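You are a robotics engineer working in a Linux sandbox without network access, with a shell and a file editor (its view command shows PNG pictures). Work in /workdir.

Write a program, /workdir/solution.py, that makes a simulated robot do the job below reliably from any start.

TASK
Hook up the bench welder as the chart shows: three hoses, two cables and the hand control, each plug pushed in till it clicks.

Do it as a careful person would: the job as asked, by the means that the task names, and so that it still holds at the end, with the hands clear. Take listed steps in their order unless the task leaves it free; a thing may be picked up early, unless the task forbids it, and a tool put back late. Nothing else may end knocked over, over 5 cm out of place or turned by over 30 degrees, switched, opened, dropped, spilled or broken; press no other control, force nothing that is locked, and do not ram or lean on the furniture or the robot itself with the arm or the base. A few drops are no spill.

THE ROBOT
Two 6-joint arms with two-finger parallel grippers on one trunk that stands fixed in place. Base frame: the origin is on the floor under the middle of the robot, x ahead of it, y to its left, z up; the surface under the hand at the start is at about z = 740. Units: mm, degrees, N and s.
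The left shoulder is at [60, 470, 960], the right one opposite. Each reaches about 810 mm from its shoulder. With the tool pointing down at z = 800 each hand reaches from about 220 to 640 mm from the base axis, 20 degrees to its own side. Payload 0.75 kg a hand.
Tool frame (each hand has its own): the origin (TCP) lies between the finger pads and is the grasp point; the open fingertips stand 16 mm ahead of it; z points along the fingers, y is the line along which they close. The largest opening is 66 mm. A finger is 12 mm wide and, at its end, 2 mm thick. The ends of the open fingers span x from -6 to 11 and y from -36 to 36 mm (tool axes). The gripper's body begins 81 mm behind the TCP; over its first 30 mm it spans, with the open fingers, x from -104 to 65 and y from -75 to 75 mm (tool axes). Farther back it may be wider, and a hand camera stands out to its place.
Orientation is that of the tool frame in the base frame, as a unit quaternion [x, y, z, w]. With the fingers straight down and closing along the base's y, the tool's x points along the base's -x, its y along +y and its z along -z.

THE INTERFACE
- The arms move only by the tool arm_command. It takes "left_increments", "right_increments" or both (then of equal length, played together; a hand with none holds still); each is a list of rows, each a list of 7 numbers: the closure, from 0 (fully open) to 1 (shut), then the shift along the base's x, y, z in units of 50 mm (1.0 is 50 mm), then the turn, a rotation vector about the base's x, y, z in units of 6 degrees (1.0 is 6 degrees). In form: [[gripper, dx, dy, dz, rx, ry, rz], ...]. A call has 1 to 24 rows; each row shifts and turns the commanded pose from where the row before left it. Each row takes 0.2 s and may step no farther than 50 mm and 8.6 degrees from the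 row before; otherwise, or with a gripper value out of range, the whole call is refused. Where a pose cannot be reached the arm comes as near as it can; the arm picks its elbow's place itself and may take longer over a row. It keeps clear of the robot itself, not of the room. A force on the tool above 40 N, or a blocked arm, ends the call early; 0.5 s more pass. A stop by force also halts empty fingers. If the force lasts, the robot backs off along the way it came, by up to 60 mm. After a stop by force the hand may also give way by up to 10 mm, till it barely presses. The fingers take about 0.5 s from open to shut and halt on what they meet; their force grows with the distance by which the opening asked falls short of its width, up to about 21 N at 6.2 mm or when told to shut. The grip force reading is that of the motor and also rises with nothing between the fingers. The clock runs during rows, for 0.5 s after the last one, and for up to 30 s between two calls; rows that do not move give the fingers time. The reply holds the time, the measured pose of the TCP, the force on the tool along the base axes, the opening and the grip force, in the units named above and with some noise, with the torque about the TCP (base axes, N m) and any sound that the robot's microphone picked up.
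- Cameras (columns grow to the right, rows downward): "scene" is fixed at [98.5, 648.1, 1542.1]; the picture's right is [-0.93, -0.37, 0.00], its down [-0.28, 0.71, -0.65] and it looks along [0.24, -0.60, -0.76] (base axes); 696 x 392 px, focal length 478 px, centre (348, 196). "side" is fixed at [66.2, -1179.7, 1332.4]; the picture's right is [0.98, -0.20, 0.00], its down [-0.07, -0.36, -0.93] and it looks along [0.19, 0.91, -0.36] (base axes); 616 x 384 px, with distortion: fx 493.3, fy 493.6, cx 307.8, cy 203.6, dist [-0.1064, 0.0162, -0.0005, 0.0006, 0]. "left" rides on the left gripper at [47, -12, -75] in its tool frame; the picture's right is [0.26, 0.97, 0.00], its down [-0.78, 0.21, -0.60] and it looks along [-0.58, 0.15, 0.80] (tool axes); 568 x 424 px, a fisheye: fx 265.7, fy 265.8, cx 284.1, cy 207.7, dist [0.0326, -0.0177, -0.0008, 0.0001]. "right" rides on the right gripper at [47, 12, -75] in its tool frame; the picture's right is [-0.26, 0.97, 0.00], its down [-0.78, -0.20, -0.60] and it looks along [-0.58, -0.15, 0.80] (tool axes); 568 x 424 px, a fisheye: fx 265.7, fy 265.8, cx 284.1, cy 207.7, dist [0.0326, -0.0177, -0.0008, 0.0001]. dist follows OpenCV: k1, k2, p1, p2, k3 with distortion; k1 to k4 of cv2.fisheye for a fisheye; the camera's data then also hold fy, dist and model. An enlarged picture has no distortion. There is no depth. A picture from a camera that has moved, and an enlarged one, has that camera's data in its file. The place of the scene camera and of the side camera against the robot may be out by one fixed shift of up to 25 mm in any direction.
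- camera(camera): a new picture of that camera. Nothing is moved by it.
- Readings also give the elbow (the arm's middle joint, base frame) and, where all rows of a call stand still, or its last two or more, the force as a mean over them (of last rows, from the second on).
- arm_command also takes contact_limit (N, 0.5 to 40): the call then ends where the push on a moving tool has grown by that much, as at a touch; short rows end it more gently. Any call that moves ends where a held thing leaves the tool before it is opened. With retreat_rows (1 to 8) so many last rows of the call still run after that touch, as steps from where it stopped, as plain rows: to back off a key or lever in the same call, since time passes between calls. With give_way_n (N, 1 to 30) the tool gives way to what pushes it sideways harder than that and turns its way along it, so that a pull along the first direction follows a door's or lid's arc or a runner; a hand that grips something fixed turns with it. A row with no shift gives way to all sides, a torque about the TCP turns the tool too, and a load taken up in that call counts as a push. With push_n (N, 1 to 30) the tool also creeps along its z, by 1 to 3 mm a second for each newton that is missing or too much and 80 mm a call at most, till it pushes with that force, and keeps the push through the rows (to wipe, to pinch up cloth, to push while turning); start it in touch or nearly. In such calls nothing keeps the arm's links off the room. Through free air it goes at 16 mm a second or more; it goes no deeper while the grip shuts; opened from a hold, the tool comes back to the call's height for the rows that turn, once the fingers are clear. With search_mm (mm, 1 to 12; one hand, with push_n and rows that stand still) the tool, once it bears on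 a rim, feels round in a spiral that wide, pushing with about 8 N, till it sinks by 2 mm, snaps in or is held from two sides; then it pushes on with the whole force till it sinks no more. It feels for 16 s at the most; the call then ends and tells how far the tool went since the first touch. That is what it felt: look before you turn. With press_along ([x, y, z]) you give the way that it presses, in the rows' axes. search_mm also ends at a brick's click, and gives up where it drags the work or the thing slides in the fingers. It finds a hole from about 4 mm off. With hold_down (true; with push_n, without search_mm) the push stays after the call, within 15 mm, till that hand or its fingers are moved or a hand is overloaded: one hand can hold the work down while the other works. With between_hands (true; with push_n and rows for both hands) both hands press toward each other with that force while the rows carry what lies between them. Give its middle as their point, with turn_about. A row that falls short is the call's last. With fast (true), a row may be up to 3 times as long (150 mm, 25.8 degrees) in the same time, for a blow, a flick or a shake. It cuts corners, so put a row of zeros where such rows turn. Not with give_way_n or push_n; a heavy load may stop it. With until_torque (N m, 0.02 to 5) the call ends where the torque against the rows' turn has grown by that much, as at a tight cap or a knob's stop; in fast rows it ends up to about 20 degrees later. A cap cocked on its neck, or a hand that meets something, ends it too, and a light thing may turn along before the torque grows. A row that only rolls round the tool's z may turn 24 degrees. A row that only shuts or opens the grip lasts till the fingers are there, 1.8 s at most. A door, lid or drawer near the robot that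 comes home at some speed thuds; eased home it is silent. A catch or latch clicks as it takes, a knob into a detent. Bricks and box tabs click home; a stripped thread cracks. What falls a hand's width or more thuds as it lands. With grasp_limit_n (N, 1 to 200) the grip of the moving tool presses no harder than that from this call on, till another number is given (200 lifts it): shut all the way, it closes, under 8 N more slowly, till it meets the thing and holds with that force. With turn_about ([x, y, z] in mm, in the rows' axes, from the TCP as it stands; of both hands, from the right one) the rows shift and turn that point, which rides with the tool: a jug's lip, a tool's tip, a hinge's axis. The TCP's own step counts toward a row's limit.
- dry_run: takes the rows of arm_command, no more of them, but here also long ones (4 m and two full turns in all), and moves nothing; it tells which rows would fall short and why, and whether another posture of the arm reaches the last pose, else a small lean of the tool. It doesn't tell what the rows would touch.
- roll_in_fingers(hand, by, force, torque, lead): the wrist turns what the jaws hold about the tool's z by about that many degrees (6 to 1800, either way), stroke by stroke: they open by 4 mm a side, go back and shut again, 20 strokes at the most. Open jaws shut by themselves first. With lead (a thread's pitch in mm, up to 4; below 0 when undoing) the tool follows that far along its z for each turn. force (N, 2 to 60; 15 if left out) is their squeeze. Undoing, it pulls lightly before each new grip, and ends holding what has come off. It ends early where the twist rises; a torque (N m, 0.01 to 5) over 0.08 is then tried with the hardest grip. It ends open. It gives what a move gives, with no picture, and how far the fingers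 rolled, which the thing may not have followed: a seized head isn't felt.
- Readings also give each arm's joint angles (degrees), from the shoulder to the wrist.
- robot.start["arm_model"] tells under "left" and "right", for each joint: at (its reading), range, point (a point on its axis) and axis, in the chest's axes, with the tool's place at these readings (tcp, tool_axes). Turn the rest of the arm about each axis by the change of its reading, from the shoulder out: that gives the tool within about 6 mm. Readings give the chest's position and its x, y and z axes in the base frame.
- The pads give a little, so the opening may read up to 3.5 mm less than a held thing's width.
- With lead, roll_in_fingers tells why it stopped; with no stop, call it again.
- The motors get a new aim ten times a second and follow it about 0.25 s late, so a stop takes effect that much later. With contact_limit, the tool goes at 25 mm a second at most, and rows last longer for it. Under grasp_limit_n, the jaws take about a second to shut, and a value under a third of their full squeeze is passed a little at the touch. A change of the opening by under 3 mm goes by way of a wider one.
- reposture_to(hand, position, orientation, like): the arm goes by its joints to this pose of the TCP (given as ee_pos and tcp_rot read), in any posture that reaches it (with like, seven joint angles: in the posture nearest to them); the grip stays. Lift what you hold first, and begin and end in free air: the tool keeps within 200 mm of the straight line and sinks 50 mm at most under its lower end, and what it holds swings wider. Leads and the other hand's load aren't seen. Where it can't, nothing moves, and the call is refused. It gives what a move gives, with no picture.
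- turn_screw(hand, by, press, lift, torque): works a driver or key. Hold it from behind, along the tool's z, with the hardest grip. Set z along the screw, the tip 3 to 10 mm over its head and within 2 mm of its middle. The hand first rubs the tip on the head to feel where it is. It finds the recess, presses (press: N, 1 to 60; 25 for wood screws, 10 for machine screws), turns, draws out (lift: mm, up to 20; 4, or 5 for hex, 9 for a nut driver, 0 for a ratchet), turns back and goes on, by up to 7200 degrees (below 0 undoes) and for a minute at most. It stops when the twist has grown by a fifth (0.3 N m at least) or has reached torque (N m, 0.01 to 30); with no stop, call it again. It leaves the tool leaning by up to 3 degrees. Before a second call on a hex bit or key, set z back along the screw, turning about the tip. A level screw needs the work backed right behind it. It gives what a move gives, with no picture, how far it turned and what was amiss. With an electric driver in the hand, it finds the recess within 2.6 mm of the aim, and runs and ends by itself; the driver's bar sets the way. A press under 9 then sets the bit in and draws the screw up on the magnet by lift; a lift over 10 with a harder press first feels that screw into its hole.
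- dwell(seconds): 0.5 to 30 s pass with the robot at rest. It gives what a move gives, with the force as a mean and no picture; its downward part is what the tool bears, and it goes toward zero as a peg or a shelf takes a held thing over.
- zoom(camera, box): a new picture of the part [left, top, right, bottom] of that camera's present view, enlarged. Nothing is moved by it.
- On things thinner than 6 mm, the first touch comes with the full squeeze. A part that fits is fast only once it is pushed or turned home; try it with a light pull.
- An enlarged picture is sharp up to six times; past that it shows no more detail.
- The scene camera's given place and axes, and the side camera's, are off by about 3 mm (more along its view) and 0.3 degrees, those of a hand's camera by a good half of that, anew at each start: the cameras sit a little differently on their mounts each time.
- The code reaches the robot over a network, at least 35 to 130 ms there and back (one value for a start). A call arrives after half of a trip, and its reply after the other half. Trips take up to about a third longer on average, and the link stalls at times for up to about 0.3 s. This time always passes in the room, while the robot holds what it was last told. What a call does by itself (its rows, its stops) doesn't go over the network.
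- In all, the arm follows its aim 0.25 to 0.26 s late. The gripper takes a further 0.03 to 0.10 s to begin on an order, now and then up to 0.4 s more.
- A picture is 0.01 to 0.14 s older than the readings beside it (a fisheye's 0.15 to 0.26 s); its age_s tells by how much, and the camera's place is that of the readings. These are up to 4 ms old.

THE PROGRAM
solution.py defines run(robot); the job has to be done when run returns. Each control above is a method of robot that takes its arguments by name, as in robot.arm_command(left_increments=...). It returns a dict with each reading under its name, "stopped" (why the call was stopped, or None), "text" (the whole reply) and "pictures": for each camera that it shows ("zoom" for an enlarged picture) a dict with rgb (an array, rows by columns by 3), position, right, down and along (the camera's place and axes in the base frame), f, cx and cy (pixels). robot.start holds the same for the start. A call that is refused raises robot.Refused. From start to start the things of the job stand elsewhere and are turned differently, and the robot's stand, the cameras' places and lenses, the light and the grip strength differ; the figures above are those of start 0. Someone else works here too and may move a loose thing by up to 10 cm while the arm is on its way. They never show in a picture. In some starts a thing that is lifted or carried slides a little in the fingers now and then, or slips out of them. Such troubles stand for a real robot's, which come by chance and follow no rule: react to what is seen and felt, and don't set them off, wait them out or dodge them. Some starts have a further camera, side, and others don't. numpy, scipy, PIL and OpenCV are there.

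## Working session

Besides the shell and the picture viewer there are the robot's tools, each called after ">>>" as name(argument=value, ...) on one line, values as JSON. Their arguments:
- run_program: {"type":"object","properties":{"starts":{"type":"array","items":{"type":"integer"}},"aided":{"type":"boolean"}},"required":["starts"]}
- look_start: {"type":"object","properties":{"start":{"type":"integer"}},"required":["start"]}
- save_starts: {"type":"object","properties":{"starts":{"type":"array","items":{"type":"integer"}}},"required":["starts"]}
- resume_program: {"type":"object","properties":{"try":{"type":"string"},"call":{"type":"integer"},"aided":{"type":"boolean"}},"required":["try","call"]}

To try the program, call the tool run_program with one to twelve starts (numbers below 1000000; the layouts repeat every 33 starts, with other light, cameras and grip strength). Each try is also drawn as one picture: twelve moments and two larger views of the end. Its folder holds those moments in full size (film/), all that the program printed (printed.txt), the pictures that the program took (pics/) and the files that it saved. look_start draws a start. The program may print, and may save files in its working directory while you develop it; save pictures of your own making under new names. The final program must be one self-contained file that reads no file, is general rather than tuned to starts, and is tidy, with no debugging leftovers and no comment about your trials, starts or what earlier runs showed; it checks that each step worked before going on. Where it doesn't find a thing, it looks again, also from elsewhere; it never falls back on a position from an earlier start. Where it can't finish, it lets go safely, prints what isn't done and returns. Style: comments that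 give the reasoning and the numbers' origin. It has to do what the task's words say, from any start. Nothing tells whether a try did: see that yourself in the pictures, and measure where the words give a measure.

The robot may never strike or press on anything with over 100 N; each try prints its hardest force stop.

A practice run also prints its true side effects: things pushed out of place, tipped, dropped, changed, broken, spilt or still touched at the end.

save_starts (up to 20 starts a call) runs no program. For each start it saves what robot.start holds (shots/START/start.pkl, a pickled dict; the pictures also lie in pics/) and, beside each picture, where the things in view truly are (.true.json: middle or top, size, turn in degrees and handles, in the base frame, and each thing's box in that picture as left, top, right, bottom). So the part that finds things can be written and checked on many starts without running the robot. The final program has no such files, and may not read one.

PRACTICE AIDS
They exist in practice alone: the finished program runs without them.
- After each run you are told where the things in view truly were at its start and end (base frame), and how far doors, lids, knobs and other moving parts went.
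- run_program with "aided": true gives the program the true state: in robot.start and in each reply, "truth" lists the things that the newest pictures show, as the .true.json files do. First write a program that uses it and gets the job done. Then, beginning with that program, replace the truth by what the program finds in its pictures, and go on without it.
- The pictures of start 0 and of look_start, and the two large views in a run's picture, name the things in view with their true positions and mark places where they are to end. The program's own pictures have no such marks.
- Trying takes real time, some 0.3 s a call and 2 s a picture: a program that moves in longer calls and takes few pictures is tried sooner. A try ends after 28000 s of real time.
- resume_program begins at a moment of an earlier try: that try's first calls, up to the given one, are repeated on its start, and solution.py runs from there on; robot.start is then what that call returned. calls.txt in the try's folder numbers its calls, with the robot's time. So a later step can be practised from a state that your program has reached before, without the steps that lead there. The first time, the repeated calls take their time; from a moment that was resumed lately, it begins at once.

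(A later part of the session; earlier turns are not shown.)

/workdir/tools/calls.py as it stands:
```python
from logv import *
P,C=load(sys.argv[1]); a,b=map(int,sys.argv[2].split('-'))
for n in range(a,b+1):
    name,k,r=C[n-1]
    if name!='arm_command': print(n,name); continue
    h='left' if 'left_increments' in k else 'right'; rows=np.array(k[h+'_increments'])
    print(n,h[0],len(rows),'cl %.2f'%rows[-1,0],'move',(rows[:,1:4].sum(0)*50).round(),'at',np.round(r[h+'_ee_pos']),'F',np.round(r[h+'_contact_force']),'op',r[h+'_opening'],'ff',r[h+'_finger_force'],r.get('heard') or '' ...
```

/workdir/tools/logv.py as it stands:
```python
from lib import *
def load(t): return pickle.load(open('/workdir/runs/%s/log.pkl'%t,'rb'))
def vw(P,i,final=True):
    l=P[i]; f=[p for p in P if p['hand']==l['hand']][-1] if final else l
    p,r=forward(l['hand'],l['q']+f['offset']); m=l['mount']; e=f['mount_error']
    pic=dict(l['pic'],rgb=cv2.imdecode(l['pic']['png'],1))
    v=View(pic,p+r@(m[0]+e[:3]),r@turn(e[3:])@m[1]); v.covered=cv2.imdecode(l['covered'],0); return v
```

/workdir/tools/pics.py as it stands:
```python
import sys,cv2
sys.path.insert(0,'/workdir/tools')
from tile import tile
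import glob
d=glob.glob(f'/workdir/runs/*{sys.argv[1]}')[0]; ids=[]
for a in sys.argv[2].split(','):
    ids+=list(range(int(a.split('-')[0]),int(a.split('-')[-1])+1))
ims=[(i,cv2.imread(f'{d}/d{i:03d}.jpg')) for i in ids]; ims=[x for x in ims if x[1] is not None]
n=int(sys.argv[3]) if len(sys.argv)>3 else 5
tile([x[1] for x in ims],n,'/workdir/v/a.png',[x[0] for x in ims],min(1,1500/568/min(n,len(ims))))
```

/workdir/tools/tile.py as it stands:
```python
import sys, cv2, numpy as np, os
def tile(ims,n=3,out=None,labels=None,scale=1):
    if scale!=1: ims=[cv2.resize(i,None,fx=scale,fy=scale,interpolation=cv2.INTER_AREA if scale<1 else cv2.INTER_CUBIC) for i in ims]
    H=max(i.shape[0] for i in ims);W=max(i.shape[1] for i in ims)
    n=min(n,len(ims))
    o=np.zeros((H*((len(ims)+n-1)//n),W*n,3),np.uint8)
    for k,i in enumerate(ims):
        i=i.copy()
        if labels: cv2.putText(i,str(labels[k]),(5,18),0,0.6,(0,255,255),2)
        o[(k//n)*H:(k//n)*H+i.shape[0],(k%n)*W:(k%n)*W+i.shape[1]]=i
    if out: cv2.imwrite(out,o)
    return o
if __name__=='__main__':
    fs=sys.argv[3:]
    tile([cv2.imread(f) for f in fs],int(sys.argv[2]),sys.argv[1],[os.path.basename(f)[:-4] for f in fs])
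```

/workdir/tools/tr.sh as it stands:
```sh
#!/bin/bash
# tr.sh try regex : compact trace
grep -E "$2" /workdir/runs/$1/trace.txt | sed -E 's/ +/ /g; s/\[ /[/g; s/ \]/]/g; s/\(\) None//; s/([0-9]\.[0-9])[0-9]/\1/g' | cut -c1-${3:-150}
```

>>> run_program(starts=[144,177,210,243,276,309,319,303])

```text
start 144: the program ran to its end; ended at 817 s after 457 calls; force stops 2, the hardest at 48 N; side effects: none; picture: runs/037_start144/film.png
truly, at the start (base frame, mm): blue hose middle [290.0, 357.0, 748.0]; blue plug middle [365.0, 423.0, 748.0], turned -87.0 degrees; blue plug middle [376.0, 313.0, 749.0], turned -77.0 degrees; red hose middle [300.0, 369.0, 747.0]; red plug middle [403.0, 497.0, 748.0], turned -92.0 degrees; red plug middle [428.0, 247.0, 748.0], turned -86.0 degrees; green hose middle [338.0, 68.0, 744.0]; green plug middle [403.0, 139.0, 747.0], turned -79.0 degrees; green plug middle [424.0, 28.0, 747.0], turned -79.0 degrees; black cable middle [243.0, 85.0, 744.0]; black plug middle [369.0, 191.0, 751.0], turned -94.0 degrees; black plug middle [351.0, -40.0, 751.0], turned -94.0 degrees; yellow cable middle [258.0, -258.0, 746.0]; yellow plug middle [293.0, -186.0, 751.0], turned -68.0 degrees; yellow plug middle [346.0, -312.0, 751.0], turned -67.0 degrees; grey lead middle [257.0, -111.0, 745.0]
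truly, at the end (base frame, mm): blue hose middle [371.0, 381.0, 788.0]; blue plug middle [445.0, 448.0, 795.0], turned -91.0 degrees; blue plug middle [456.0, 315.0, 795.0], turned -90.0 degrees; red hose middle [352.0, 381.0, 787.0]; red plug middle [446.0, 510.0, 795.0], turned -91.0 degrees; red plug middle [457.0, 255.0, 795.0], turned -89.0 degrees; green hose middle [381.0, 79.0, 791.0]; green plug middle [458.0, 135.0, 795.0], turned -90.0 degrees; green plug middle [459.0, 22.0, 795.0], turned -90.0 degrees; black cable middle [337.0, 80.0, 778.0]; black plug middle [453.0, 195.0, 795.0], turned -90.0 degrees; black plug middle [453.0, -36.0, 795.0], turned -90.0 degrees; yellow cable middle [392.0, -206.0, 789.0]; yellow plug middle [452.0, -152.0, 795.0], turned -90.0 degrees; yellow plug middle [453.0, -290.0, 795.0], turned -89.0 degrees; grey lead middle [336.0, -124.0, 768.0]
All eleven plugs have clicked and are still in.

start 177: the program ran to its end; ended at 745 s after 423 calls; force stops 0; side effects: none; picture: runs/037_start177/film.png
truly, at the start (base frame, mm): blue hose middle [290.0, 357.0, 748.0]; blue plug middle [365.0, 423.0, 748.0], turned -87.0 degrees; blue plug middle [376.0, 313.0, 749.0], turned -77.0 degrees; red hose middle [300.0, 369.0, 747.0]; red plug middle [403.0, 497.0, 748.0], turned -92.0 degrees; red plug middle [428.0, 247.0, 748.0], turned -86.0 degrees; green hose middle [338.0, 68.0, 744.0]; green plug middle [403.0, 139.0, 747.0], turned -79.0 degrees; green plug middle [424.0, 28.0, 747.0], turned -79.0 degrees; black cable middle [243.0, 85.0, 744.0]; black plug middle [369.0, 191.0, 751.0], turned -94.0 degrees; black plug middle [351.0, -40.0, 751.0], turned -94.0 degrees; yellow cable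 middle [258.0, -258.0, 746.0]; yellow plug middle [293.0, -186.0, 751.0], turned -68.0 degrees; yellow plug middle [346.0, -312.0, 751.0], turned -67.0 degrees; grey lead middle [257.0, -111.0, 745.0]
truly, at the end (base frame, mm): blue hose middle [372.0, 380.0, 789.0]; blue plug middle [445.0, 448.0, 795.0], turned -90.0 degrees; blue plug middle [457.0, 315.0, 795.0], turned -91.0 degrees; red hose middle [349.0, 398.0, 790.0]; red plug middle [446.0, 510.0, 795.0], turned -92.0 degrees; red plug middle [456.0, 255.0, 795.0], turned -89.0 degrees; green hose middle [380.0, 79.0, 791.0]; green plug middle [458.0, 135.0, 795.0], turned -90.0 degrees; green plug middle [457.0, 22.0, 795.0], turned -89.0 degrees; black cable middle [337.0, 80.0, 778.0]; black plug middle [453.0, 195.0, 795.0], turned -90.0 degrees; black plug middle [453.0, -36.0, 795.0], turned -90.0 degrees; yellow cable middle [393.0, -206.0, 789.0]; yellow plug middle [453.0, -152.0, 795.0], turned -90.0 degrees; yellow plug middle [453.0, -290.0, 795.0], turned -90.0 degrees; grey lead middle [336.0, -124.0, 768.0]
All eleven plugs have clicked and are still in.

start 210: the program ran to its end; ended at 708 s after 413 calls; force stops 0; side effects: none; picture: runs/037_start210/film.png
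truly, at the start (base frame, mm): blue hose middle [290.0, 357.0, 748.0]; blue plug middle [365.0, 423.0, 748.0], turned -87.0 degrees; blue plug middle [376.0, 313.0, 749.0], turned -77.0 degrees; red hose middle [300.0, 369.0, 747.0]; red plug middle [403.0, 497.0, 748.0], turned -92.0 degrees; red plug middle [428.0, 247.0, 748.0], turned -86.0 degrees; green hose middle [338.0, 68.0, 744.0]; green plug middle [403.0, 139.0, 747.0], turned -79.0 degrees; green plug middle [424.0, 28.0, 747.0], turned -79.0 degrees; black cable middle [243.0, 85.0, 744.0]; black plug middle [369.0, 191.0, 751.0], turned -94.0 degrees; black plug middle [351.0, -40.0, 751.0], turned -94.0 degrees; yellow cable middle [258.0, -258.0, 746.0]; yellow plug middle [293.0, -186.0, 751.0], turned -68.0 degrees; yellow plug middle [346.0, -312.0, 751.0], turned -67.0 degrees; grey lead middle [257.0, -111.0, 745.0]
truly, at the end (base frame, mm): blue hose middle [372.0, 380.0, 789.0]; blue plug middle [445.0, 448.0, 795.0], turned -91.0 degrees; blue plug middle [458.0, 315.0, 795.0], turned -90.0 degrees; red hose middle [351.0, 388.0, 789.0]; red plug middle [446.0, 510.0, 795.0], turned -92.0 degrees; red plug middle [458.0, 255.0, 795.0], turned -89.0 degrees; green hose middle [381.0, 79.0, 791.0]; green plug middle [458.0, 135.0, 795.0], turned -90.0 degrees; green plug middle [459.0, 22.0, 795.0], turned -90.0 degrees; black cable middle [337.0, 80.0, 779.0]; black plug middle [453.0, 195.0, 795.0], turned -90.0 degrees; black plug middle [453.0, -36.0, 795.0], turned -90.0 degrees; yellow cable middle [392.0, -205.0, 792.0]; yellow plug middle [452.0, -152.0, 795.0], turned -90.0 degrees; yellow plug middle [453.0, -290.0, 795.0], turned -90.0 degrees; grey lead middle [335.0,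 -124.0, 768.0]
All eleven plugs have clicked and are still in.

start 243: the program ran to its end; ended at 754 s after 411 calls; force stops 0; side effects: none; picture: runs/037_start243/film.png
truly, at the start (base frame, mm): blue hose middle [290.0, 357.0, 748.0]; blue plug middle [365.0, 423.0, 748.0], turned -87.0 degrees; blue plug middle [376.0, 313.0, 749.0], turned -77.0 degrees; red hose middle [300.0, 369.0, 747.0]; red plug middle [403.0, 497.0, 748.0], turned -92.0 degrees; red plug middle [428.0, 247.0, 748.0], turned -86.0 degrees; green hose middle [338.0, 68.0, 744.0]; green plug middle [403.0, 139.0, 747.0], turned -79.0 degrees; green plug middle [424.0, 28.0, 747.0], turned -79.0 degrees; black cable middle [243.0, 85.0, 744.0]; black plug middle [369.0, 191.0, 751.0], turned -94.0 degrees; black plug middle [351.0, -40.0, 751.0], turned -94.0 degrees; yellow cable middle [258.0, -258.0, 746.0]; yellow plug middle [293.0, -186.0, 751.0], turned -68.0 degrees; yellow plug middle [346.0, -312.0, 751.0], turned -67.0 degrees; grey lead middle [257.0, -111.0, 745.0]
truly, at the end (base frame, mm): blue hose middle [372.0, 380.0, 789.0]; blue plug middle [445.0, 448.0, 795.0], turned -91.0 degrees; blue plug middle [457.0, 315.0, 795.0], turned -90.0 degrees; red hose middle [350.0, 390.0, 789.0]; red plug middle [446.0, 510.0, 795.0], turned -92.0 degrees; red plug middle [457.0, 255.0, 795.0], turned -89.0 degrees; green hose middle [381.0, 79.0, 791.0]; green plug middle [458.0, 135.0, 795.0], turned -90.0 degrees; green plug middle [458.0, 22.0, 795.0], turned -90.0 degrees; black cable middle [337.0, 80.0, 780.0]; black plug middle [453.0, 195.0, 795.0], turned -90.0 degrees; black plug middle [453.0, -36.0, 795.0], turned -90.0 degrees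; yellow cable middle [392.0, -205.0, 792.0]; yellow plug middle [453.0, -152.0, 795.0], turned -90.0 degrees; yellow plug middle [452.0, -290.0, 795.0], turned -90.0 degrees; grey lead middle [335.0, -124.0, 768.0]
All eleven plugs have clicked and are still in.

start 276: the program ran to its end; ended at 703 s after 403 calls; force stops 0; side effects: none; picture: runs/037_start276/film.png
truly, at the start (base frame, mm): blue hose middle [290.0, 357.0, 748.0]; blue plug middle [365.0, 423.0, 748.0], turned -87.0 degrees; blue plug middle [376.0, 313.0, 749.0], turned -77.0 degrees; red hose middle [300.0, 369.0, 747.0]; red plug middle [403.0, 497.0, 748.0], turned -92.0 degrees; red plug middle [428.0, 247.0, 748.0], turned -86.0 degrees; green hose middle [338.0, 68.0, 744.0]; green plug middle [403.0, 139.0, 747.0], turned -79.0 degrees; green plug middle [424.0, 28.0, 747.0], turned -79.0 degrees; black cable middle [243.0, 85.0, 744.0]; black plug middle [369.0, 191.0, 751.0], turned -94.0 degrees; black plug middle [351.0, -40.0, 751.0], turned -94.0 degrees; yellow cable middle [258.0, -258.0, 746.0]; yellow plug middle [293.0, -186.0, 751.0], turned -68.0 degrees; yellow plug middle [346.0, -312.0, 751.0], turned -67.0 degrees; grey lead middle [257.0, -111.0, 745.0]
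truly, at the end (base frame, mm): blue hose middle [372.0, 380.0, 789.0]; blue plug middle [445.0, 448.0, 795.0], turned -91.0 degrees; blue plug middle [458.0, 315.0, 795.0], turned -90.0 degrees; red hose middle [350.0, 393.0, 789.0]; red plug middle [446.0, 510.0, 795.0], turned -92.0 degrees; red plug middle [457.0, 255.0, 795.0], turned -89.0 degrees; green hose middle [380.0, 79.0, 791.0]; green plug middle [457.0, 135.0, 795.0], turned -90.0 degrees; green plug middle [458.0, 22.0, 795.0], turned -90.0 degrees; black cable middle [337.0, 80.0, 778.0]; black plug middle [453.0, 195.0, 795.0], turned -90.0 degrees; black plug middle [453.0, -36.0, 794.0], turned -90.0 degrees; yellow cable middle [393.0, -205.0, 792.0]; yellow plug middle [453.0, -152.0, 795.0], turned -90.0 degrees; yellow plug middle [453.0, -290.0, 795.0], turned -90.0 degrees; grey lead middle [335.0, -124.0, 768.0]
All eleven plugs have clicked and are still in.

start 309: the program ran to its end; ended at 789 s after 437 calls; force stops 0; side effects: none; picture: runs/037_start309/film.png
truly, at the start (base frame, mm): blue hose middle [290.0, 357.0, 748.0]; blue plug middle [365.0, 423.0, 748.0], turned -87.0 degrees; blue plug middle [376.0, 313.0, 749.0], turned -77.0 degrees; red hose middle [300.0, 369.0, 747.0]; red plug middle [403.0, 497.0, 748.0], turned -92.0 degrees; red plug middle [428.0, 247.0, 748.0], turned -86.0 degrees; green hose middle [338.0, 68.0, 744.0]; green plug middle [403.0, 139.0, 747.0], turned -79.0 degrees; green plug middle [424.0, 28.0, 747.0], turned -79.0 degrees; black cable middle [243.0, 85.0, 744.0]; black plug middle [369.0, 191.0, 751.0], turned -94.0 degrees; black plug middle [351.0, -40.0, 751.0], turned -94.0 degrees; yellow cable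 middle [258.0, -258.0, 746.0]; yellow plug middle [293.0, -186.0, 751.0], turned -68.0 degrees; yellow plug middle [346.0, -312.0, 751.0], turned -67.0 degrees; grey lead middle [257.0, -111.0, 745.0]
truly, at the end (base frame, mm): blue hose middle [371.0, 380.0, 789.0]; blue plug middle [444.0, 448.0, 795.0], turned -90.0 degrees; blue plug middle [458.0, 315.0, 795.0], turned -91.0 degrees; red hose middle [350.0, 393.0, 789.0]; red plug middle [446.0, 510.0, 795.0], turned -92.0 degrees; red plug middle [457.0, 255.0, 795.0], turned -89.0 degrees; green hose middle [381.0, 79.0, 791.0]; green plug middle [458.0, 135.0, 795.0], turned -90.0 degrees; green plug middle [459.0, 22.0, 795.0], turned -90.0 degrees; black cable middle [337.0, 80.0, 778.0]; black plug middle [453.0, 195.0, 795.0], turned -90.0 degrees; black plug middle [453.0, -36.0, 795.0], turned -90.0 degrees; yellow cable middle [392.0, -205.0, 791.0]; yellow plug middle [453.0, -152.0, 795.0], turned -90.0 degrees; yellow plug middle [452.0, -290.0, 795.0], turned -90.0 degrees; grey lead middle [335.0, -124.0, 768.0]
All eleven plugs have clicked and are still in.

start 319: the program ran to its end; ended at 780 s after 427 calls; force stops 0; side effects: none; picture: runs/037_start319/film.png
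truly, at the start (base frame, mm): blue hose middle [311.0, 319.0, 748.0]; blue plug middle [378.0, 394.0, 748.0], turned -81.0 degrees; blue plug middle [402.0, 279.0, 749.0], turned -74.0 degrees; red hose middle [325.0, 331.0, 746.0]; red plug middle [425.0, 463.0, 748.0], turned -90.0 degrees; red plug middle [459.0, 214.0, 748.0], turned -85.0 degrees; green hose middle [371.0, -19.0, 744.0]; green plug middle [431.0, 55.0, 747.0], turned -75.0 degrees; green plug middle [460.0, -54.0, 747.0], turned -75.0 degrees; black cable middle [259.0, 80.0, 744.0]; black plug middle [407.0, 152.0, 751.0], turned -108.0 degrees; black plug middle [334.0, -67.0, 751.0], turned -108.0 degrees; yellow cable middle [315.0, -331.0, 745.0]; yellow plug middle [348.0, -229.0, 751.0], turned -58.0 degrees; yellow plug middle [421.0, -346.0, 751.0], turned -58.0 degrees; grey lead middle [326.0, -138.0, 745.0]
truly, at the end (base frame, mm): blue hose middle [415.0, 322.0, 789.0]; blue plug middle [484.0, 387.0, 795.0], turned -90.0 degrees; blue plug middle [507.0, 265.0, 795.0], turned -90.0 degrees; red hose middle [392.0, 332.0, 788.0]; red plug middle [483.0, 450.0, 795.0], turned -91.0 degrees; red plug middle [507.0, 205.0, 795.0], turned -89.0 degrees; green hose middle [435.0, 31.0, 790.0]; green plug middle [508.0, 85.0, 795.0], turned -90.0 degrees; green plug middle [517.0, -22.0, 795.0], turned -92.0 degrees; black cable middle [389.0, 34.0, 777.0]; black plug middle [503.0, 145.0, 795.0], turned -90.0 degrees; black plug middle [510.0, -80.0, 794.0], turned -92.0 degrees; yellow cable middle [423.0, -265.0, 789.0]; yellow plug middle [505.0, -196.0, 795.0], turned -92.0 degrees; yellow plug middle [503.0, -340.0, 795.0], turned -91.0 degrees; grey lead middle [386.0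, -157.0, 769.0]
All eleven plugs have clicked and are still in.

start 303: the program ran to its end; ended at 710 s after 399 calls; force stops 0; side effects: none; picture: runs/037_start303/film.png
truly, at the start (base frame, mm): blue hose middle [281.0, 292.0, 744.0]; blue plug middle [338.0, 378.0, 748.0], turned -73.0 degrees; blue plug middle [377.0, 254.0, 748.0], turned -73.0 degrees; red hose middle [280.0, 326.0, 744.0]; red plug middle [386.0, 462.0, 748.0], turned -85.0 degrees; red plug middle [409.0, 211.0, 748.0], turned -85.0 degrees; green hose middle [338.0, 72.0, 744.0]; green plug middle [428.0, 104.0, 747.0], turned -106.0 degrees; green plug middle [397.0, -4.0, 747.0], turned -106.0 degrees; black cable middle [337.0, 55.0, 744.0]; black plug middle [457.0, 168.0, 751.0], turned -91.0 degrees; black plug middle [452.0, -63.0, 751.0], turned -91.0 degrees; yellow cable middle [300.0, -203.0, 747.0]; yellow plug middle [361.0, -112.0, 751.0], turned -88.0 degrees; yellow plug middle [366.0, -250.0, 751.0], turned -88.0 degrees; grey lead middle [329.0, -161.0, 745.0]
truly, at the end (base frame, mm): blue hose middle [468.0, 323.0, 791.0]; blue plug middle [583.0, 371.0, 795.0], turned -72.0 degrees; blue plug middle [507.0, 265.0, 795.0], turned -90.0 degrees; red hose middle [416.0, 315.0, 768.0]; red plug middle [562.0, 429.0, 795.0], turned -70.0 degrees; red plug middle [507.0, 205.0, 795.0], turned -91.0 degrees; green hose middle [433.0, 29.0, 791.0]; green plug middle [508.0, 85.0, 795.0], turned -90.0 degrees; green plug middle [513.0, -31.0, 795.0], turned -96.0 degrees; black cable middle [386.0, 34.0, 777.0]; black plug middle [503.0, 145.0, 795.0], turned -90.0 degrees; black plug middle [502.0, -88.0, 794.0], turned -96.0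 degrees; yellow cable middle [432.0, -287.0, 789.0]; yellow plug middle [489.0, -203.0, 795.0], turned -96.0 degrees; yellow plug middle [503.0, -340.0, 795.0], turned -90.0 degrees; grey lead middle [375.0, -167.0, 768.0]
All eleven plugs have clicked and are still in.
```

```bash
cd /workdir && for s in 144 177 210 243 276 309 319 303; do echo "== $s"; tools/tr.sh 037_start$s 'SETBACK|OVER|plan .* [1-9][0-9]\.[0-9]+$|EVENT.*(pop|thud|stopped|force)' 150; done
```

```text
== 144
c139 p31 EVENT None stopped in row 3 (left hand): the force on the tool passed its limit at 44 N (the readings are from after the stop); the commanded
c139 p31 SETBACK the arm was stopped
c153 p34 EVENT None stopped in row 3 (left hand): the force on the tool passed its limit at 48 N (the readings are from after the stop); the commanded
c153 p34 SETBACK the arm was stopped
c169 p37 SETBACK the fingers do not hold the plug
c336 p67 SETBACK the arm was stopped
== 177
c103 p27 SETBACK the plug was not found
c305 p65 SETBACK the arm was stopped
== 210
c104 p27 SETBACK the plug was not found
== 243
c104 p27 SETBACK the plug was not found
== 276
c103 p27 SETBACK the plug was not found
== 309
c119 p34 SETBACK the plug was not found
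c407 p87 EVENT snap stopped in row 9 (right hand): the arm was blocked; the commanded pose is now the measured one
== 319
c103 p28 SETBACK the plug was not found
== 303
c74 p21 SETBACK the fingers came down on something
```

View /workdir/runs/037_start144/film.png

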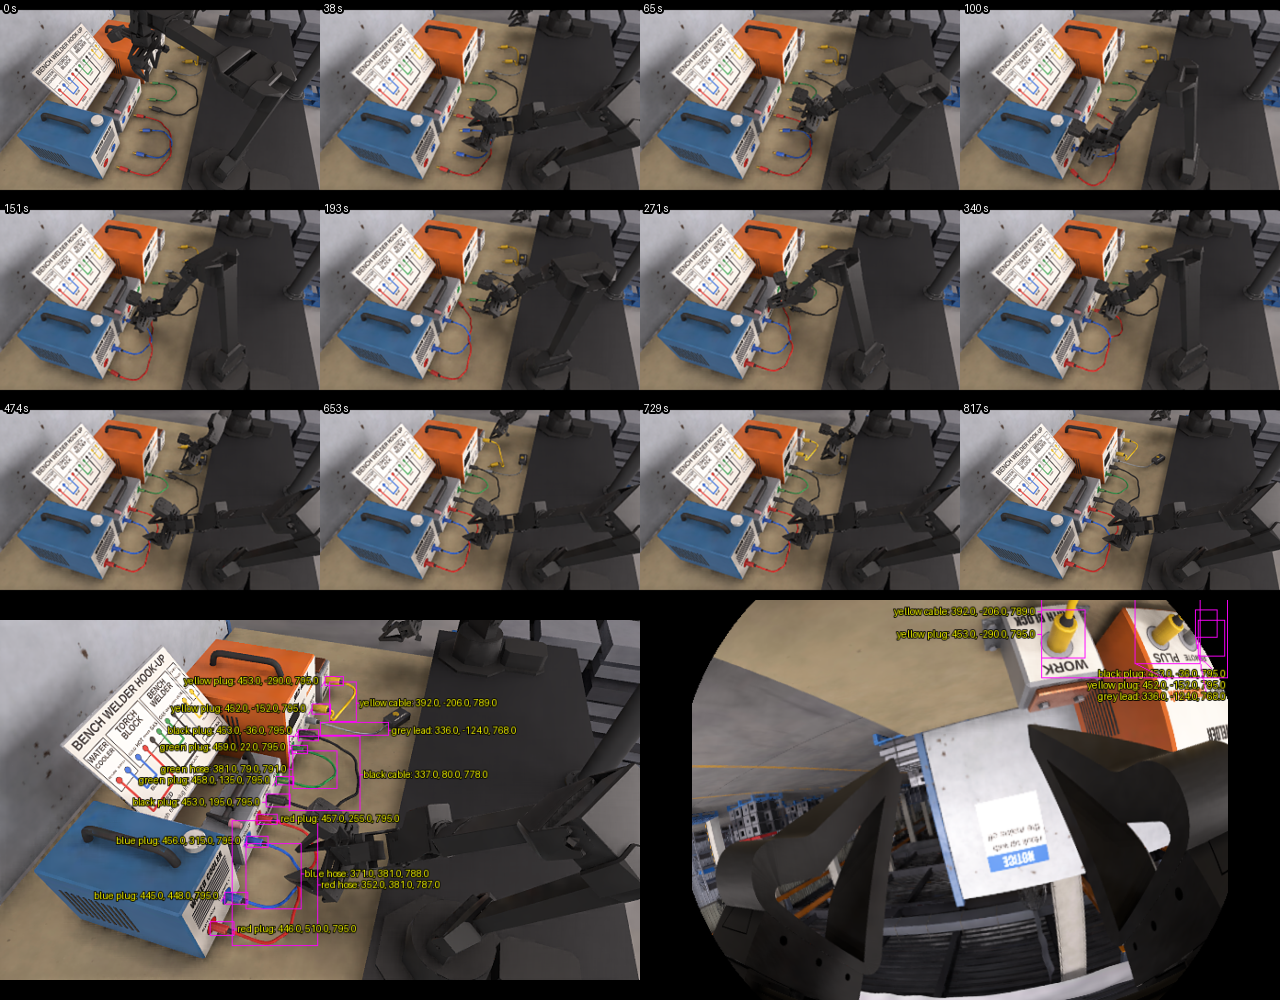

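```bash
cd /workdir && tools/tr.sh 037_start144 '^c(9[0-9]|1[0-8][0-9]) ' 200 | head -120
```

```text
c90 p22 enter 1 0 [-4.6 -0.1 -0.8] [5.1 0.1 0.0] [-6.8 2.7 2.8]
c91 p22 push 4 [0. 0.] [-7.6 0.2 -0.0] [-9.6 3.9 3.4]
c92 p22 push 9 [0. 0.] [-4.2 0.4 -0.2] [-13.4 3.5 2.3]
c93 p22 EVENT snap None
c93 p22 push 14 [0. 0.] [0.1 0.6 -0.1] [-17.5 4.2 1.7]
c99 p23 inspect blue COLD [-2.9 0.1 -0.0] 0.6 hole [-0.4 0.4 0.4] empty False DONE
c99 p23 ===== red RETURN try 0 [448.1 511.4 795.]
c101 p24 plug red 0 [434.2 522.0 747.3] -8.9 0.6 score 1.3 support 0.6 merit 0.2 lead aslant
c104 p25 plug red 0 [448.2 175.3 747.7] -39.1 0.7 score 1.2 support 0.5 merit 0.1 lead aslant
c104 p25 plug red 26 [400.7 191.2 746.0] 163.2 -26.5 score 0.8 support 0.1 merit -0.6 aslant
c104 p25 plan 0.0 left 0 0
c107 p26 close red [431.4 520.9 748.1] -9.2 -0.1 support 0.7
c110 p26 touch [1.3 -0.8 -1.1] [-3.8 -0.5 6.1]
c112 p26 shut [1.6 -0.8 -0.9] [-3.0 0.4 0.1] 14.2 [20.3 0. -11.2]
c115 p27 fits [21.3 0.3 -11.6] [57.3 -0.5 0.4] 0.7 [21.3 0.3 -11.6] [57.3 -0.4 0.4] 0.7
c115 p27 ring [-0.1 -0.1 0.0] 0.3 tip [-15.2 -8.4 -10.2]
c118 p28 fits [21.5 0.4 -11.6] [57.3 -0.4 0.4] 0.7 [21.6 0.4 -11.6] [57.3 -0.4 0.6] 0.7
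c118 p28 ring [-0.1 0.1 0.0] 0.2 tip [-9.7 0.5 0.1]
c121 p28 enter 0 0 [-4.8 -1.8 -1.2] [4.5 -0.2 -0.0] [-7.2 -0.3 1.1]
c122 p28 push 4 [0. 0.] [-8.2 -0.1 -0.1] [-9.9 -1.1 2.9]
c123 p28 push 9 [0. 0.] [-4.7 -0.2 -0.1] [-13.1 -0.8 4.4]
c124 p28 push 14 [0. 0.] [-1.6 -0.2 0.2] [-17.8 -0.5 2.2]
c125 p28 EVENT snap None
c125 p28 push 18 [0. 0.] [0.5 -0.1 0.1] [-20.8 0.3 1.2]
c131 p29 inspect red RETURN [-2.3 0.2 -0.0] 0.6 hole [-0.1 0.3 -0.0] empty False DONE
c131 p29 ===== red HOT try 0 [461.3 257.0 795.]
c133 p30 plug red 0 [450.5 165.6 747.3] -48.6 0.2 score 1.5 support 0.6 merit 0.2 lead aslant
c133 p30 plan 28.2 left 0 0
c136 p31 close red [451.3 164.5 745.8] -48.7 0.3 support 0.6
c139 p31 EVENT None stopped in row 3 (left hand): the force on the tool passed its limit at 44 N (the readings are from after the stop); the commanded pose is now the measured one
c139 p31 SETBACK the arm was stopped
c142 p31 ===== red HOT try 1 [461.3 257.0 795.]
c145 p32 inspect red HOT [-12.6 -0.0 -0.2] 0.1 hole [-0.3 -0.0 0.2] empty True OPEN
c147 p33 plug red 0 [450.2 165.1 747.6] -49.6 1.0 score 1.5 support 0.6 merit 0.2 lead aslant
c147 p33 plan 17.4 left 0 3
c150 p34 close red [449.3 166.8 748.0] -48.4 -0.4 support 0.7
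c153 p34 EVENT None stopped in row 3 (left hand): the force on the tool passed its limit at 48 N (the readings are from after the stop); the commanded pose is now the measured one
c153 p34 SETBACK the arm was stopped
c156 p34 ===== red HOT try 2 [461.3 257.0 795.]
c159 p35 inspect red HOT [-15.2 -0.2 0.4] 0.1 hole [-0.5 0.0 0.0] empty True OPEN
c161 p36 plug red 0 [451.6 165.7 746.4] -49.0 1.0 score 1.5 support 0.6 merit 0.2 lead aslant
c161 p36 plan 86.8 left 32 0
c164 p37 close red [449.8 166.1 747.7] -48.2 -0.1 support 0.6
c167 p37 touch [0.6 0.2 0.0] [-3.5 3.1 5.2]
c169 p37 shut [-5.7 -6.7 -0.9] [-5.3 -0.5 1.8] 21.2 [22.4 -0. -11.0]
c169 p37 SETBACK the fingers do not hold the plug
c172 p37 ===== red HOT try 3 [461.3 257.0 795.]
c175 p38 inspect red HOT [-13.8 -0.3 0.0] 0.1 hole [-0.5 0.1 0.1] empty True OPEN
c177 p39 plug red 0 [449.5 153.0 746.6] -41.6 0.8 score 1.5 support 0.7 merit 0.3 lead aslant
c177 p39 plan 3.0 left 0 6
c180 p40 close red [448.1 153.8 748.0] -41.1 -0.4 support 0.7
c183 p40 touch [1.4 -0.2 -0.5] [0. 0.3 4.]
c185 p40 shut [0.5 0.0 -1.1] [-3.8 1.9 -0.4] 14.5 [27.6 -0. -11.1]
c188 p41 fits [29.2 0.0 -11.4] [57.2 -1.2 0.3] 0.7 [29.2 0.0 -11.5] [57.2 -1.1 0.3] 0.7
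c188 p41 ring [-1.2 -0.1 0.2] 0.4 tip [-16.2 -12.6 -8.2]
```

```bash
cd /workdir && tools/tr.sh 037_start177 '^c(8[0-9]|9[0-9]|1[0-3][0-9]|29[5-9]|30[0-9]) ' 200 | head -120
```

```text
c80 p21 enter 0 0 [-3.1 -1.3 0.6] [4.4 -0.1 0.0] [-8.0 3.1 1.4]
c81 p21 push 4 [0. 0.] [-9.8 0.3 -0.1] [-8.8 2.2 2.7]
c82 p21 push 9 [0. 0.] [-7.2 0.3 0.1] [-10.7 1.5 0.0]
c83 p21 push 14 [0. 0.] [-4.2 0.5 0.1] [-13.5 1.3 -0.9]
c84 p21 push 18 [0. 0.] [-2.5 0.6 0.2] [-18.3 2.1 0.3]
c85 p21 EVENT snap None
c85 p21 push 21 [0. 0.] [1.8 0.6 1.1] [-22.9 1.2 2.6]
c91 p22 inspect blue COLD [-2.2 -0.0 -0.0] 0.6 hole [-0.7 -0.1 0.5] empty False DONE
c91 p22 ===== red RETURN try 0 [449.1 510.7 795.]
c93 p23 plug red 13 [441.6 515.6 748.5] -16.3 -12.8 score 0.9 support 0.6 merit -0.0 lead aslant
c96 p24 plug red 0 [449.6 187.4 746.4] -31.9 0.5 score 1.2 support 0.6 merit 0.2 lead aslant
c99 p25 plug red 13 [441.8 515.5 747.9] -16.0 -14.4 score 0.7 support 0.6 merit -0.2 lead aslant
c101 p26 plug red 13 [444.1 515.7 746.5] -16.6 -13.6 score 0.9 support 0.6 merit -0.1 lead aslant
c103 p27 SETBACK the plug was not found
c103 p27 ===== red HOT try 0 [461.8 256.4 795.]
c106 p28 plug red 0 [449.3 187.6 746.2] -32.3 0.5 score 1.5 support 0.7 merit 0.3 lead aslant
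c109 p29 plug red 13 [440.9 515.8 747.4] -16.0 -15.0 score 0.9 support 0.6 merit -0.0 lead aslant
c114 p31 plug red 0 [449.8 187.4 746.1] -32.2 0.3 score 1.3 support 0.6 merit 0.2 lead aslant
c116 p32 plug red 26 [430.9 519.9 749.4] 10.5 -22.5 score 0.7 support 0.5 merit -0.3 lead aslant
c116 p32 plan 0.0 left 0 0
c119 p33 close red [447.7 187.2 747.3] -32.2 -0.2 support 0.6
c122 p33 touch [0.3 -0.1 -0.0] [-2.9 1.6 5.3]
c124 p33 shut [-0.0 -0.6 0.0] [0.1 0.2 0.0] 14.4 [21.7 0. -12.2]
c127 p34 fits [21.9 0.4 -11.9] [57.2 -1.3 0.1] 0.7 [22.1 0.4 -12.] [57.2 -1.3 0.1] 0.7
c127 p34 ring [-0.6 0.1 0.0] 0.4 tip [-18.6 -11.9 -8.6]
c130 p35 fits [22.3 0.4 -11.9] [57.2 -1.4 0.3] 0.7 [22.6 0.4 -12.] [57.2 -1.4 0.5] 0.7
c130 p35 ring [-0.6 -0.0 -0.0] 0.2 tip [-10.9 -0.3 -0.4]
c133 p35 enter 0 0 [-4.1 1.2 -0.7] [4.7 0.3 0.0] [-5.9 4.3 2.3]
c134 p35 push 4 [0. 0.] [-9.7 0.3 -0.3] [-9.8 4.6 3.3]
c135 p35 push 9 [0. 0.] [-5.0 0.4 0.0] [-12.1 3.4 2.9]
c136 p35 EVENT snap None
c136 p35 push 14 [0. 0.] [-0.3 0.7 0.1] [-17.1 4.3 1.4]
c295 p63 EVENT snap None
c295 p63 push 18 [0. 0.] [1.1 -0.5 0.2] [-21.5 -8.2 1.5]
c301 p64 inspect black MINUS [-0. -0.0 -0.3] 0.6 hole [-0.9 0.9 0.8] empty False DONE
c301 p64 ===== yellow PLUS try 0 [464.2 -150.3 795.]
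c303 p65 plug yellow 0 [302.2 -179.3 749.2] 22.2 0.0 score 1.4 support 0.6 merit 0.2 aslant
c303 p65 plug yellow 0 [357.2 -306.2 749.0] 25.4 1.5 score 1.2 support 0.7 merit 0.3 aslant
c303 p65 plug grey 0 [381.7 -76.3 747.4] 3.5 1.1 score 1.3 support 0.6 merit 0.2 lead aslant
c303 p65 neighbour [381.7 -76.3 747.4] on top False covered False shadow False
c303 p65 plan 0.0 right 0 0
c305 p65 SETBACK the arm was stopped
c308 p65 ===== yellow WORK try 0 [461.9 -288.7 795.]
```

```bash
cd /workdir && python3 tools/pics.py 037_start144 30,31,34,37 2 && cd tools && python3 calls.py 037_start144 134-141; python3 calls.py 037_start144 334-338;  python3 calls.py 037_start177 303-307
```

```text
134 l 4 cl 0.55 move [0. 0. 0.] at [358. 179. 860.] F [-4.  4.  1.] op 29.5 ff 0.0  
135 l 22 cl 0.55 move [ 71.  -4. -65.] at [425. 176. 796.] F [-5.  3.  5.] op 29.5 ff 0.0  
136 zoom
137 l 4 cl 0.55 move [  6. -10. -17.] at [433. 167. 779.] F [-4.  3.  6.] op 29.5 ff 0.2  
138 l 3 cl 0.55 move [  1.   1. -11.] at [437. 166. 778.] F [-20.  13.  27.] op 28.5 ff 0.0  
139 l 5 cl 0.55 move [ -3.   3. -13.] at [436. 166. 777.] F [-9.  5.  7.] op 29.7 ff 0.0  stopped in row 3 (left hand): the force on the too
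140 l 2 cl 0.55 move [ 3. -3.  4.] at [436. 163. 779.] F [-7.  4.  1.] op 29.1 ff 0.0  
141 l 4 cl 0.36 move [0. 0. 0.] at [431. 158. 779.] F [-8.  3.  1.] op 41.1 ff 0.0  
334 r 2 cl 0.46 move [-1. -1.  6.] at [ 282. -182.  761.] F [-0.  1. -3.] op 35.5 ff 0.1  
335 r 4 cl 1.00 move [0. 0. 0.] at [ 283. -183.  761.] F [ 1. -0. -0.] op 20.7 ff 23.3  
336 r 5 cl 1.00 move [-4. -7. 29.] at [ 283. -183.  762.] F [ 2.  4. -6.] op 20.7 ff 23.4  
337 r 2 cl 1.00 move [3. 4. 6.] at [ 284. -180.  768.] F [ 0.  2. -9.] op 20.7 ff 22.9  
338 r 6 cl 1.00 move [-4. -8. 10.] at [ 284. -185.  777.] F [ 3.  5. -9.] op 20.7 ff 23.0  
303 zoom
304 r 4 cl 0.46 move [0. 0. 0.] at [ 311. -152.  861.] F [ 3.  7. -4.] op 35.4 ff 0.0  
305 r 11 cl 0.46 move [-28. -30. -68.] at [ 276. -188.  815.] F [-3. -4.  4.] op 35.4 ff 0.0  
306 r 2 cl 0.46 move [-0.  2.  9.] at [ 276. -186.  817.] F [-0.  2. -6.] op 35.4 ff 0.0  
307 r 4 cl 0.27 move [0. 0. 0.] at [ 278. -186.  818.] F [ 0. -1. -4.] op 48.2 ff 0.1  
```

View /workdir/v/a.png

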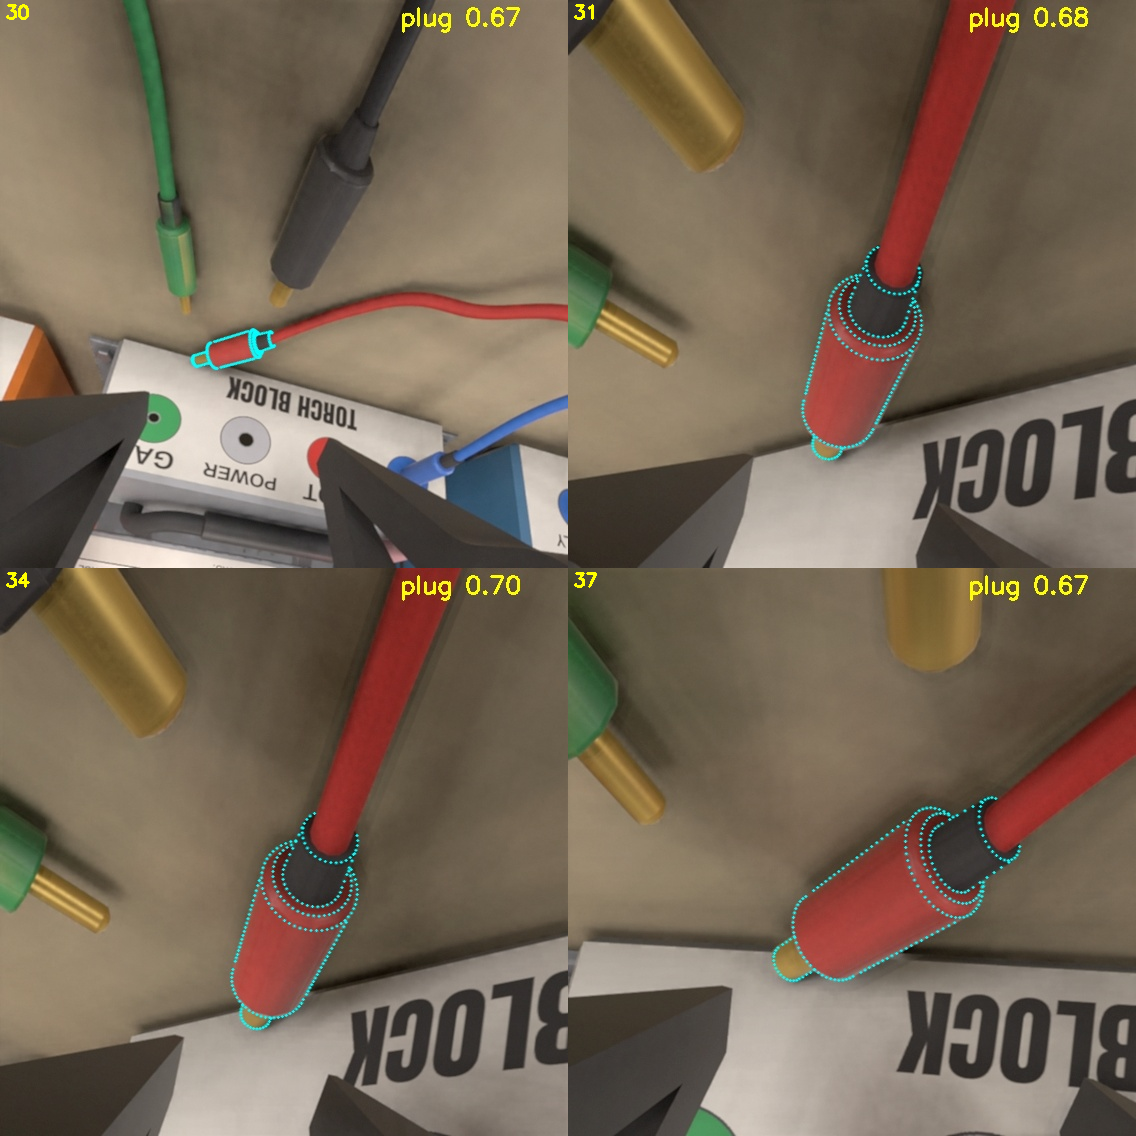

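```bash
cd /workdir && cat xlib.py | head -30; ls shots | head -40; python3 - <<'E'
import json,glob
f=sorted(glob.glob('shots/12/pics/*scene*.true.json') or glob.glob('shots/*/pics/*scene*.true.json'))[0]
print(f)
d=json.load(open(f))
for t in (d if isinstance(d,list) else d.get('things',d)): print(t)
E
tools/tr.sh 037_start144 'bench' 400
```

```text
import numpy as np, pickle, time
from scipy.spatial.transform import Rotation as Rot
np.set_printoptions(precision=2,suppress=True,linewidth=200)
def R_of(yaw,pitch,roll=0):
    R0=np.array([[-1,0,0],[0,1,0],[0,0,-1.]])
    return Rot.from_euler('z',yaw,degrees=True).as_matrix()@Rot.from_euler('x',roll,degrees=True).as_matrix()@Rot.from_euler('y',-pitch,degrees=True).as_matrix()@R0
class X:
    def __init__(s,robot):
        s.robot=robot; st=robot.start; s.last=st
        s.cmd={h:(np.array(st[h+'_ee_pos']),Rot.from_quat(st[h+'_tcp_rot']).as_matrix()) for h in('left','right')} if 'left_ee_pos' in st else {}
        s.log=[('start',st)]; s.g={'left':0,'right':0}
    def pose(s,h):
        return np.array(s.last[h+'_ee_pos']),Rot.from_quat(s.last[h+'_tcp_rot']).as_matrix()
    def rows(s,h,rows,tag='',**kw):
        r=s.robot.arm_command(**{h+'_increments':[list(map(float,x)) for x in rows]},**kw)
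        s.last=r; s.log.append((tag,r))
        p,R=s.pose(h)
        if r['stopped'] or 'commanded pose is now' in r['text']: s.cmd[h]=(p,R)
        print(tag,h,'t',r['t'],'p',p,'err',p-s.cmd[h][0],'rerr',Rot.from_matrix(R@s.cmd[h][1].T).as_rotvec(degrees=True),'F',np.array(r.get(h+'_mean force',r[h+'_contact_force'])),'q',np.array(r[h+'_joint angles']),'op',r[h+'_opening'],r[h+'_finger_force'],r['stopped'],{k:v for k,v in r.items() if not k.startswith(('left','right','chest')) and k not in('t','text','pictures','truth','stopped') and not k.startswith('stop')})
        return r
    def go(s,h,p,R=None,g=None,step=25,still=2,tag='',**kw):
        p0,R0=s.cmd[h]; p=np.array(p,float)
        if R is None: R=R0
        if g is not None: s.g[h]=g
        g=s.g[h]
        rv=Rot.from_matrix(R@R0.T).as_rotvec(degrees=True)
        n=int(max(1,np.ceil(np.linalg.norm(p-p0)/step),np.ceil(np.linalg.norm(rv)/6)))
        rows=[[g,*((p-p0)/n/50),*(rv/n/6)]]*n+[[g,0,0,0,0,0,0]]*still
        s.cmd[h]=(p,R)
        while len(rows)>24:
0
1
10
11
12
13
14
15
16
17
18
19
2
20
21
22
23
24
25
26
27
28
29
3
30
31
32
4
5
6
7
8
9
shots/12/pics/000_scene.true.json
{'name': 'blue hose', 'centre': [290.0, 357.0, 748.0], 'corners': [[349.0, 307.0, 752.0], [337.0, 422.0, 748.0], [272.0, 402.0, 743.0], [265.0, 323.0, 752.0]], 'top_z': 753.0, 'box': [268, 170, 311, 198]}
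{'name': 'blue plug', 'centre': [365.0, 423.0, 748.0], 'size': [16.0, 16.0, 57.0], 'yaw': -87.0, 'tilt': 90, 'foot_top_z': [740.0, 756.0], 'box': [284, 162, 300, 172]}
{'name': 'blue plug', 'centre': [376.0, 313.0, 749.0], 'size': [16.0, 16.0, 57.0], 'yaw': -77.0, 'tilt': 84, 'foot_top_z': [737.0, 761.0], 'box': [310, 178, 325, 188]}
{'name': 'red hose', 'centre': [300.0, 369.0, 747.0], 'corners': [[401.0, 245.0, 748.0], [376.0, 498.0, 748.0], [275.0, 471.0, 747.0], [282.0, 282.0, 743.0]], 'top_z': 753.0, 'box': [256, 154, 340, 205]}
{'name': 'red plug', 'centre': [403.0, 497.0, 748.0], 'size': [16.0, 16.0, 57.0], 'yaw': -92.0, 'tilt': 90, 'foot_top_z': [739.0, 757.0], 'box': [280, 147, 297, 156]}
{'name': 'red plug', 'centre': [428.0, 247.0, 748.0], 'size': [16.0, 16.0, 57.0], 'yaw': -86.0, 'tilt': 90, 'foot_top_z': [740.0, 756.0], 'box': [338, 181, 354, 192]}
{'name': 'green hose', 'centre': [338.0, 68.0, 744.0], 'corners': [[398.0, 23.0, 747.0], [377.0, 134.0, 747.0], [318.0, 111.0, 743.0], [323.0, 28.0, 743.0]], 'top_z': 747.0, 'box': [346, 216, 397, 252]}
{'name': 'green plug', 'centre': [403.0, 139.0, 747.0], 'size': [15.0, 15.0, 55.0], 'yaw': -79.0, 'tilt': 90, 'foot_top_z': [740.0, 755.0], 'box': [358, 205, 373, 218]}
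{'name': 'green plug', 'centre': [424.0, 28.0, 747.0], 'size': [15.0, 15.0, 55.0], 'yaw': -79.0, 'tilt': 90, 'foot_top_z': [740.0, 755.0], 'box': [394, 224, 409, 238]}
{'name': 'black cable', 'centre': [243.0, 85.0, 744.0], 'corners': [[336.0, 194.0, 751.0], [239.0, 179.0, 744.0], [217.0, -3.0, 744.0], [318.0, -37.0, 751.0]], 'top_z': 751.0, 'box': [303, 209, 390, 284]}
{'name': 'black plug', 'centre': [369.0, 191.0, 751.0], 'size': [22.0, 22.0, 69.0], 'yaw': -94.0, 'tilt': 90, 'foot_top_z': [740.0, 762.0], 'box': [332, 199, 354, 213]}
{'name': 'black plug', 'centre': [351.0, -40.0, 751.0], 'size': [22.0, 22.0, 69.0], 'yaw': -94.0, 'tilt': 90, 'foot_top_z': [740.0, 762.0], 'box': [388, 252, 413, 269]}
{'name': 'yellow cable', 'centre': [258.0, -258.0, 746.0], 'corners': [[315.0, -326.0, 751.0], [248.0, -179.0, 745.0], [240.0, -178.0, 744.0], [275.0, -329.0, 744.0]], 'top_z': 751.0, 'box': [409, 327, 472, 376]}
{'name': 'yellow plug', 'centre': [293.0, -186.0, 751.0], 'size': [22.0, 22.0, 69.0], 'yaw': -68.0, 'tilt': 90, 'foot_top_z': [740.0, 762.0], 'box': [423, 302, 440, 330]}
{'name': 'yellow plug', 'centre': [346.0, -312.0, 751.0], 'size': [22.0, 22.0, 69.0], 'yaw': -67.0, 'tilt': 90, 'foot_top_z': [740.0, 762.0]}
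{'name': 'grey lead', 'centre': [257.0, -111.0, 745.0], 'corners': [[349.0, -81.0, 749.0], [349.0, -81.0, 749.0], [209.0, -141.0, 744.0], [212.0, -188.0, 752.0]], 'top_z': 753.0, 'box': [380, 271, 414, 313]}
c29 p11 bench ([447.8 480.4 -0.4] [461.5 227.0 0.3] [463.3 -62.6 0.4] [461.8 -288.0 0.1]) (([-0.8 -0.2 0.2 1.3 2.4 -4.4] [0.3 1.5 0.2 -0.0 -0.0 -0.0]) ([-0.0 -0.5 0.3 1.9 1.2 2.8] [0.0 -2.0 1.2 -0.0 0.0 0.0]))
```

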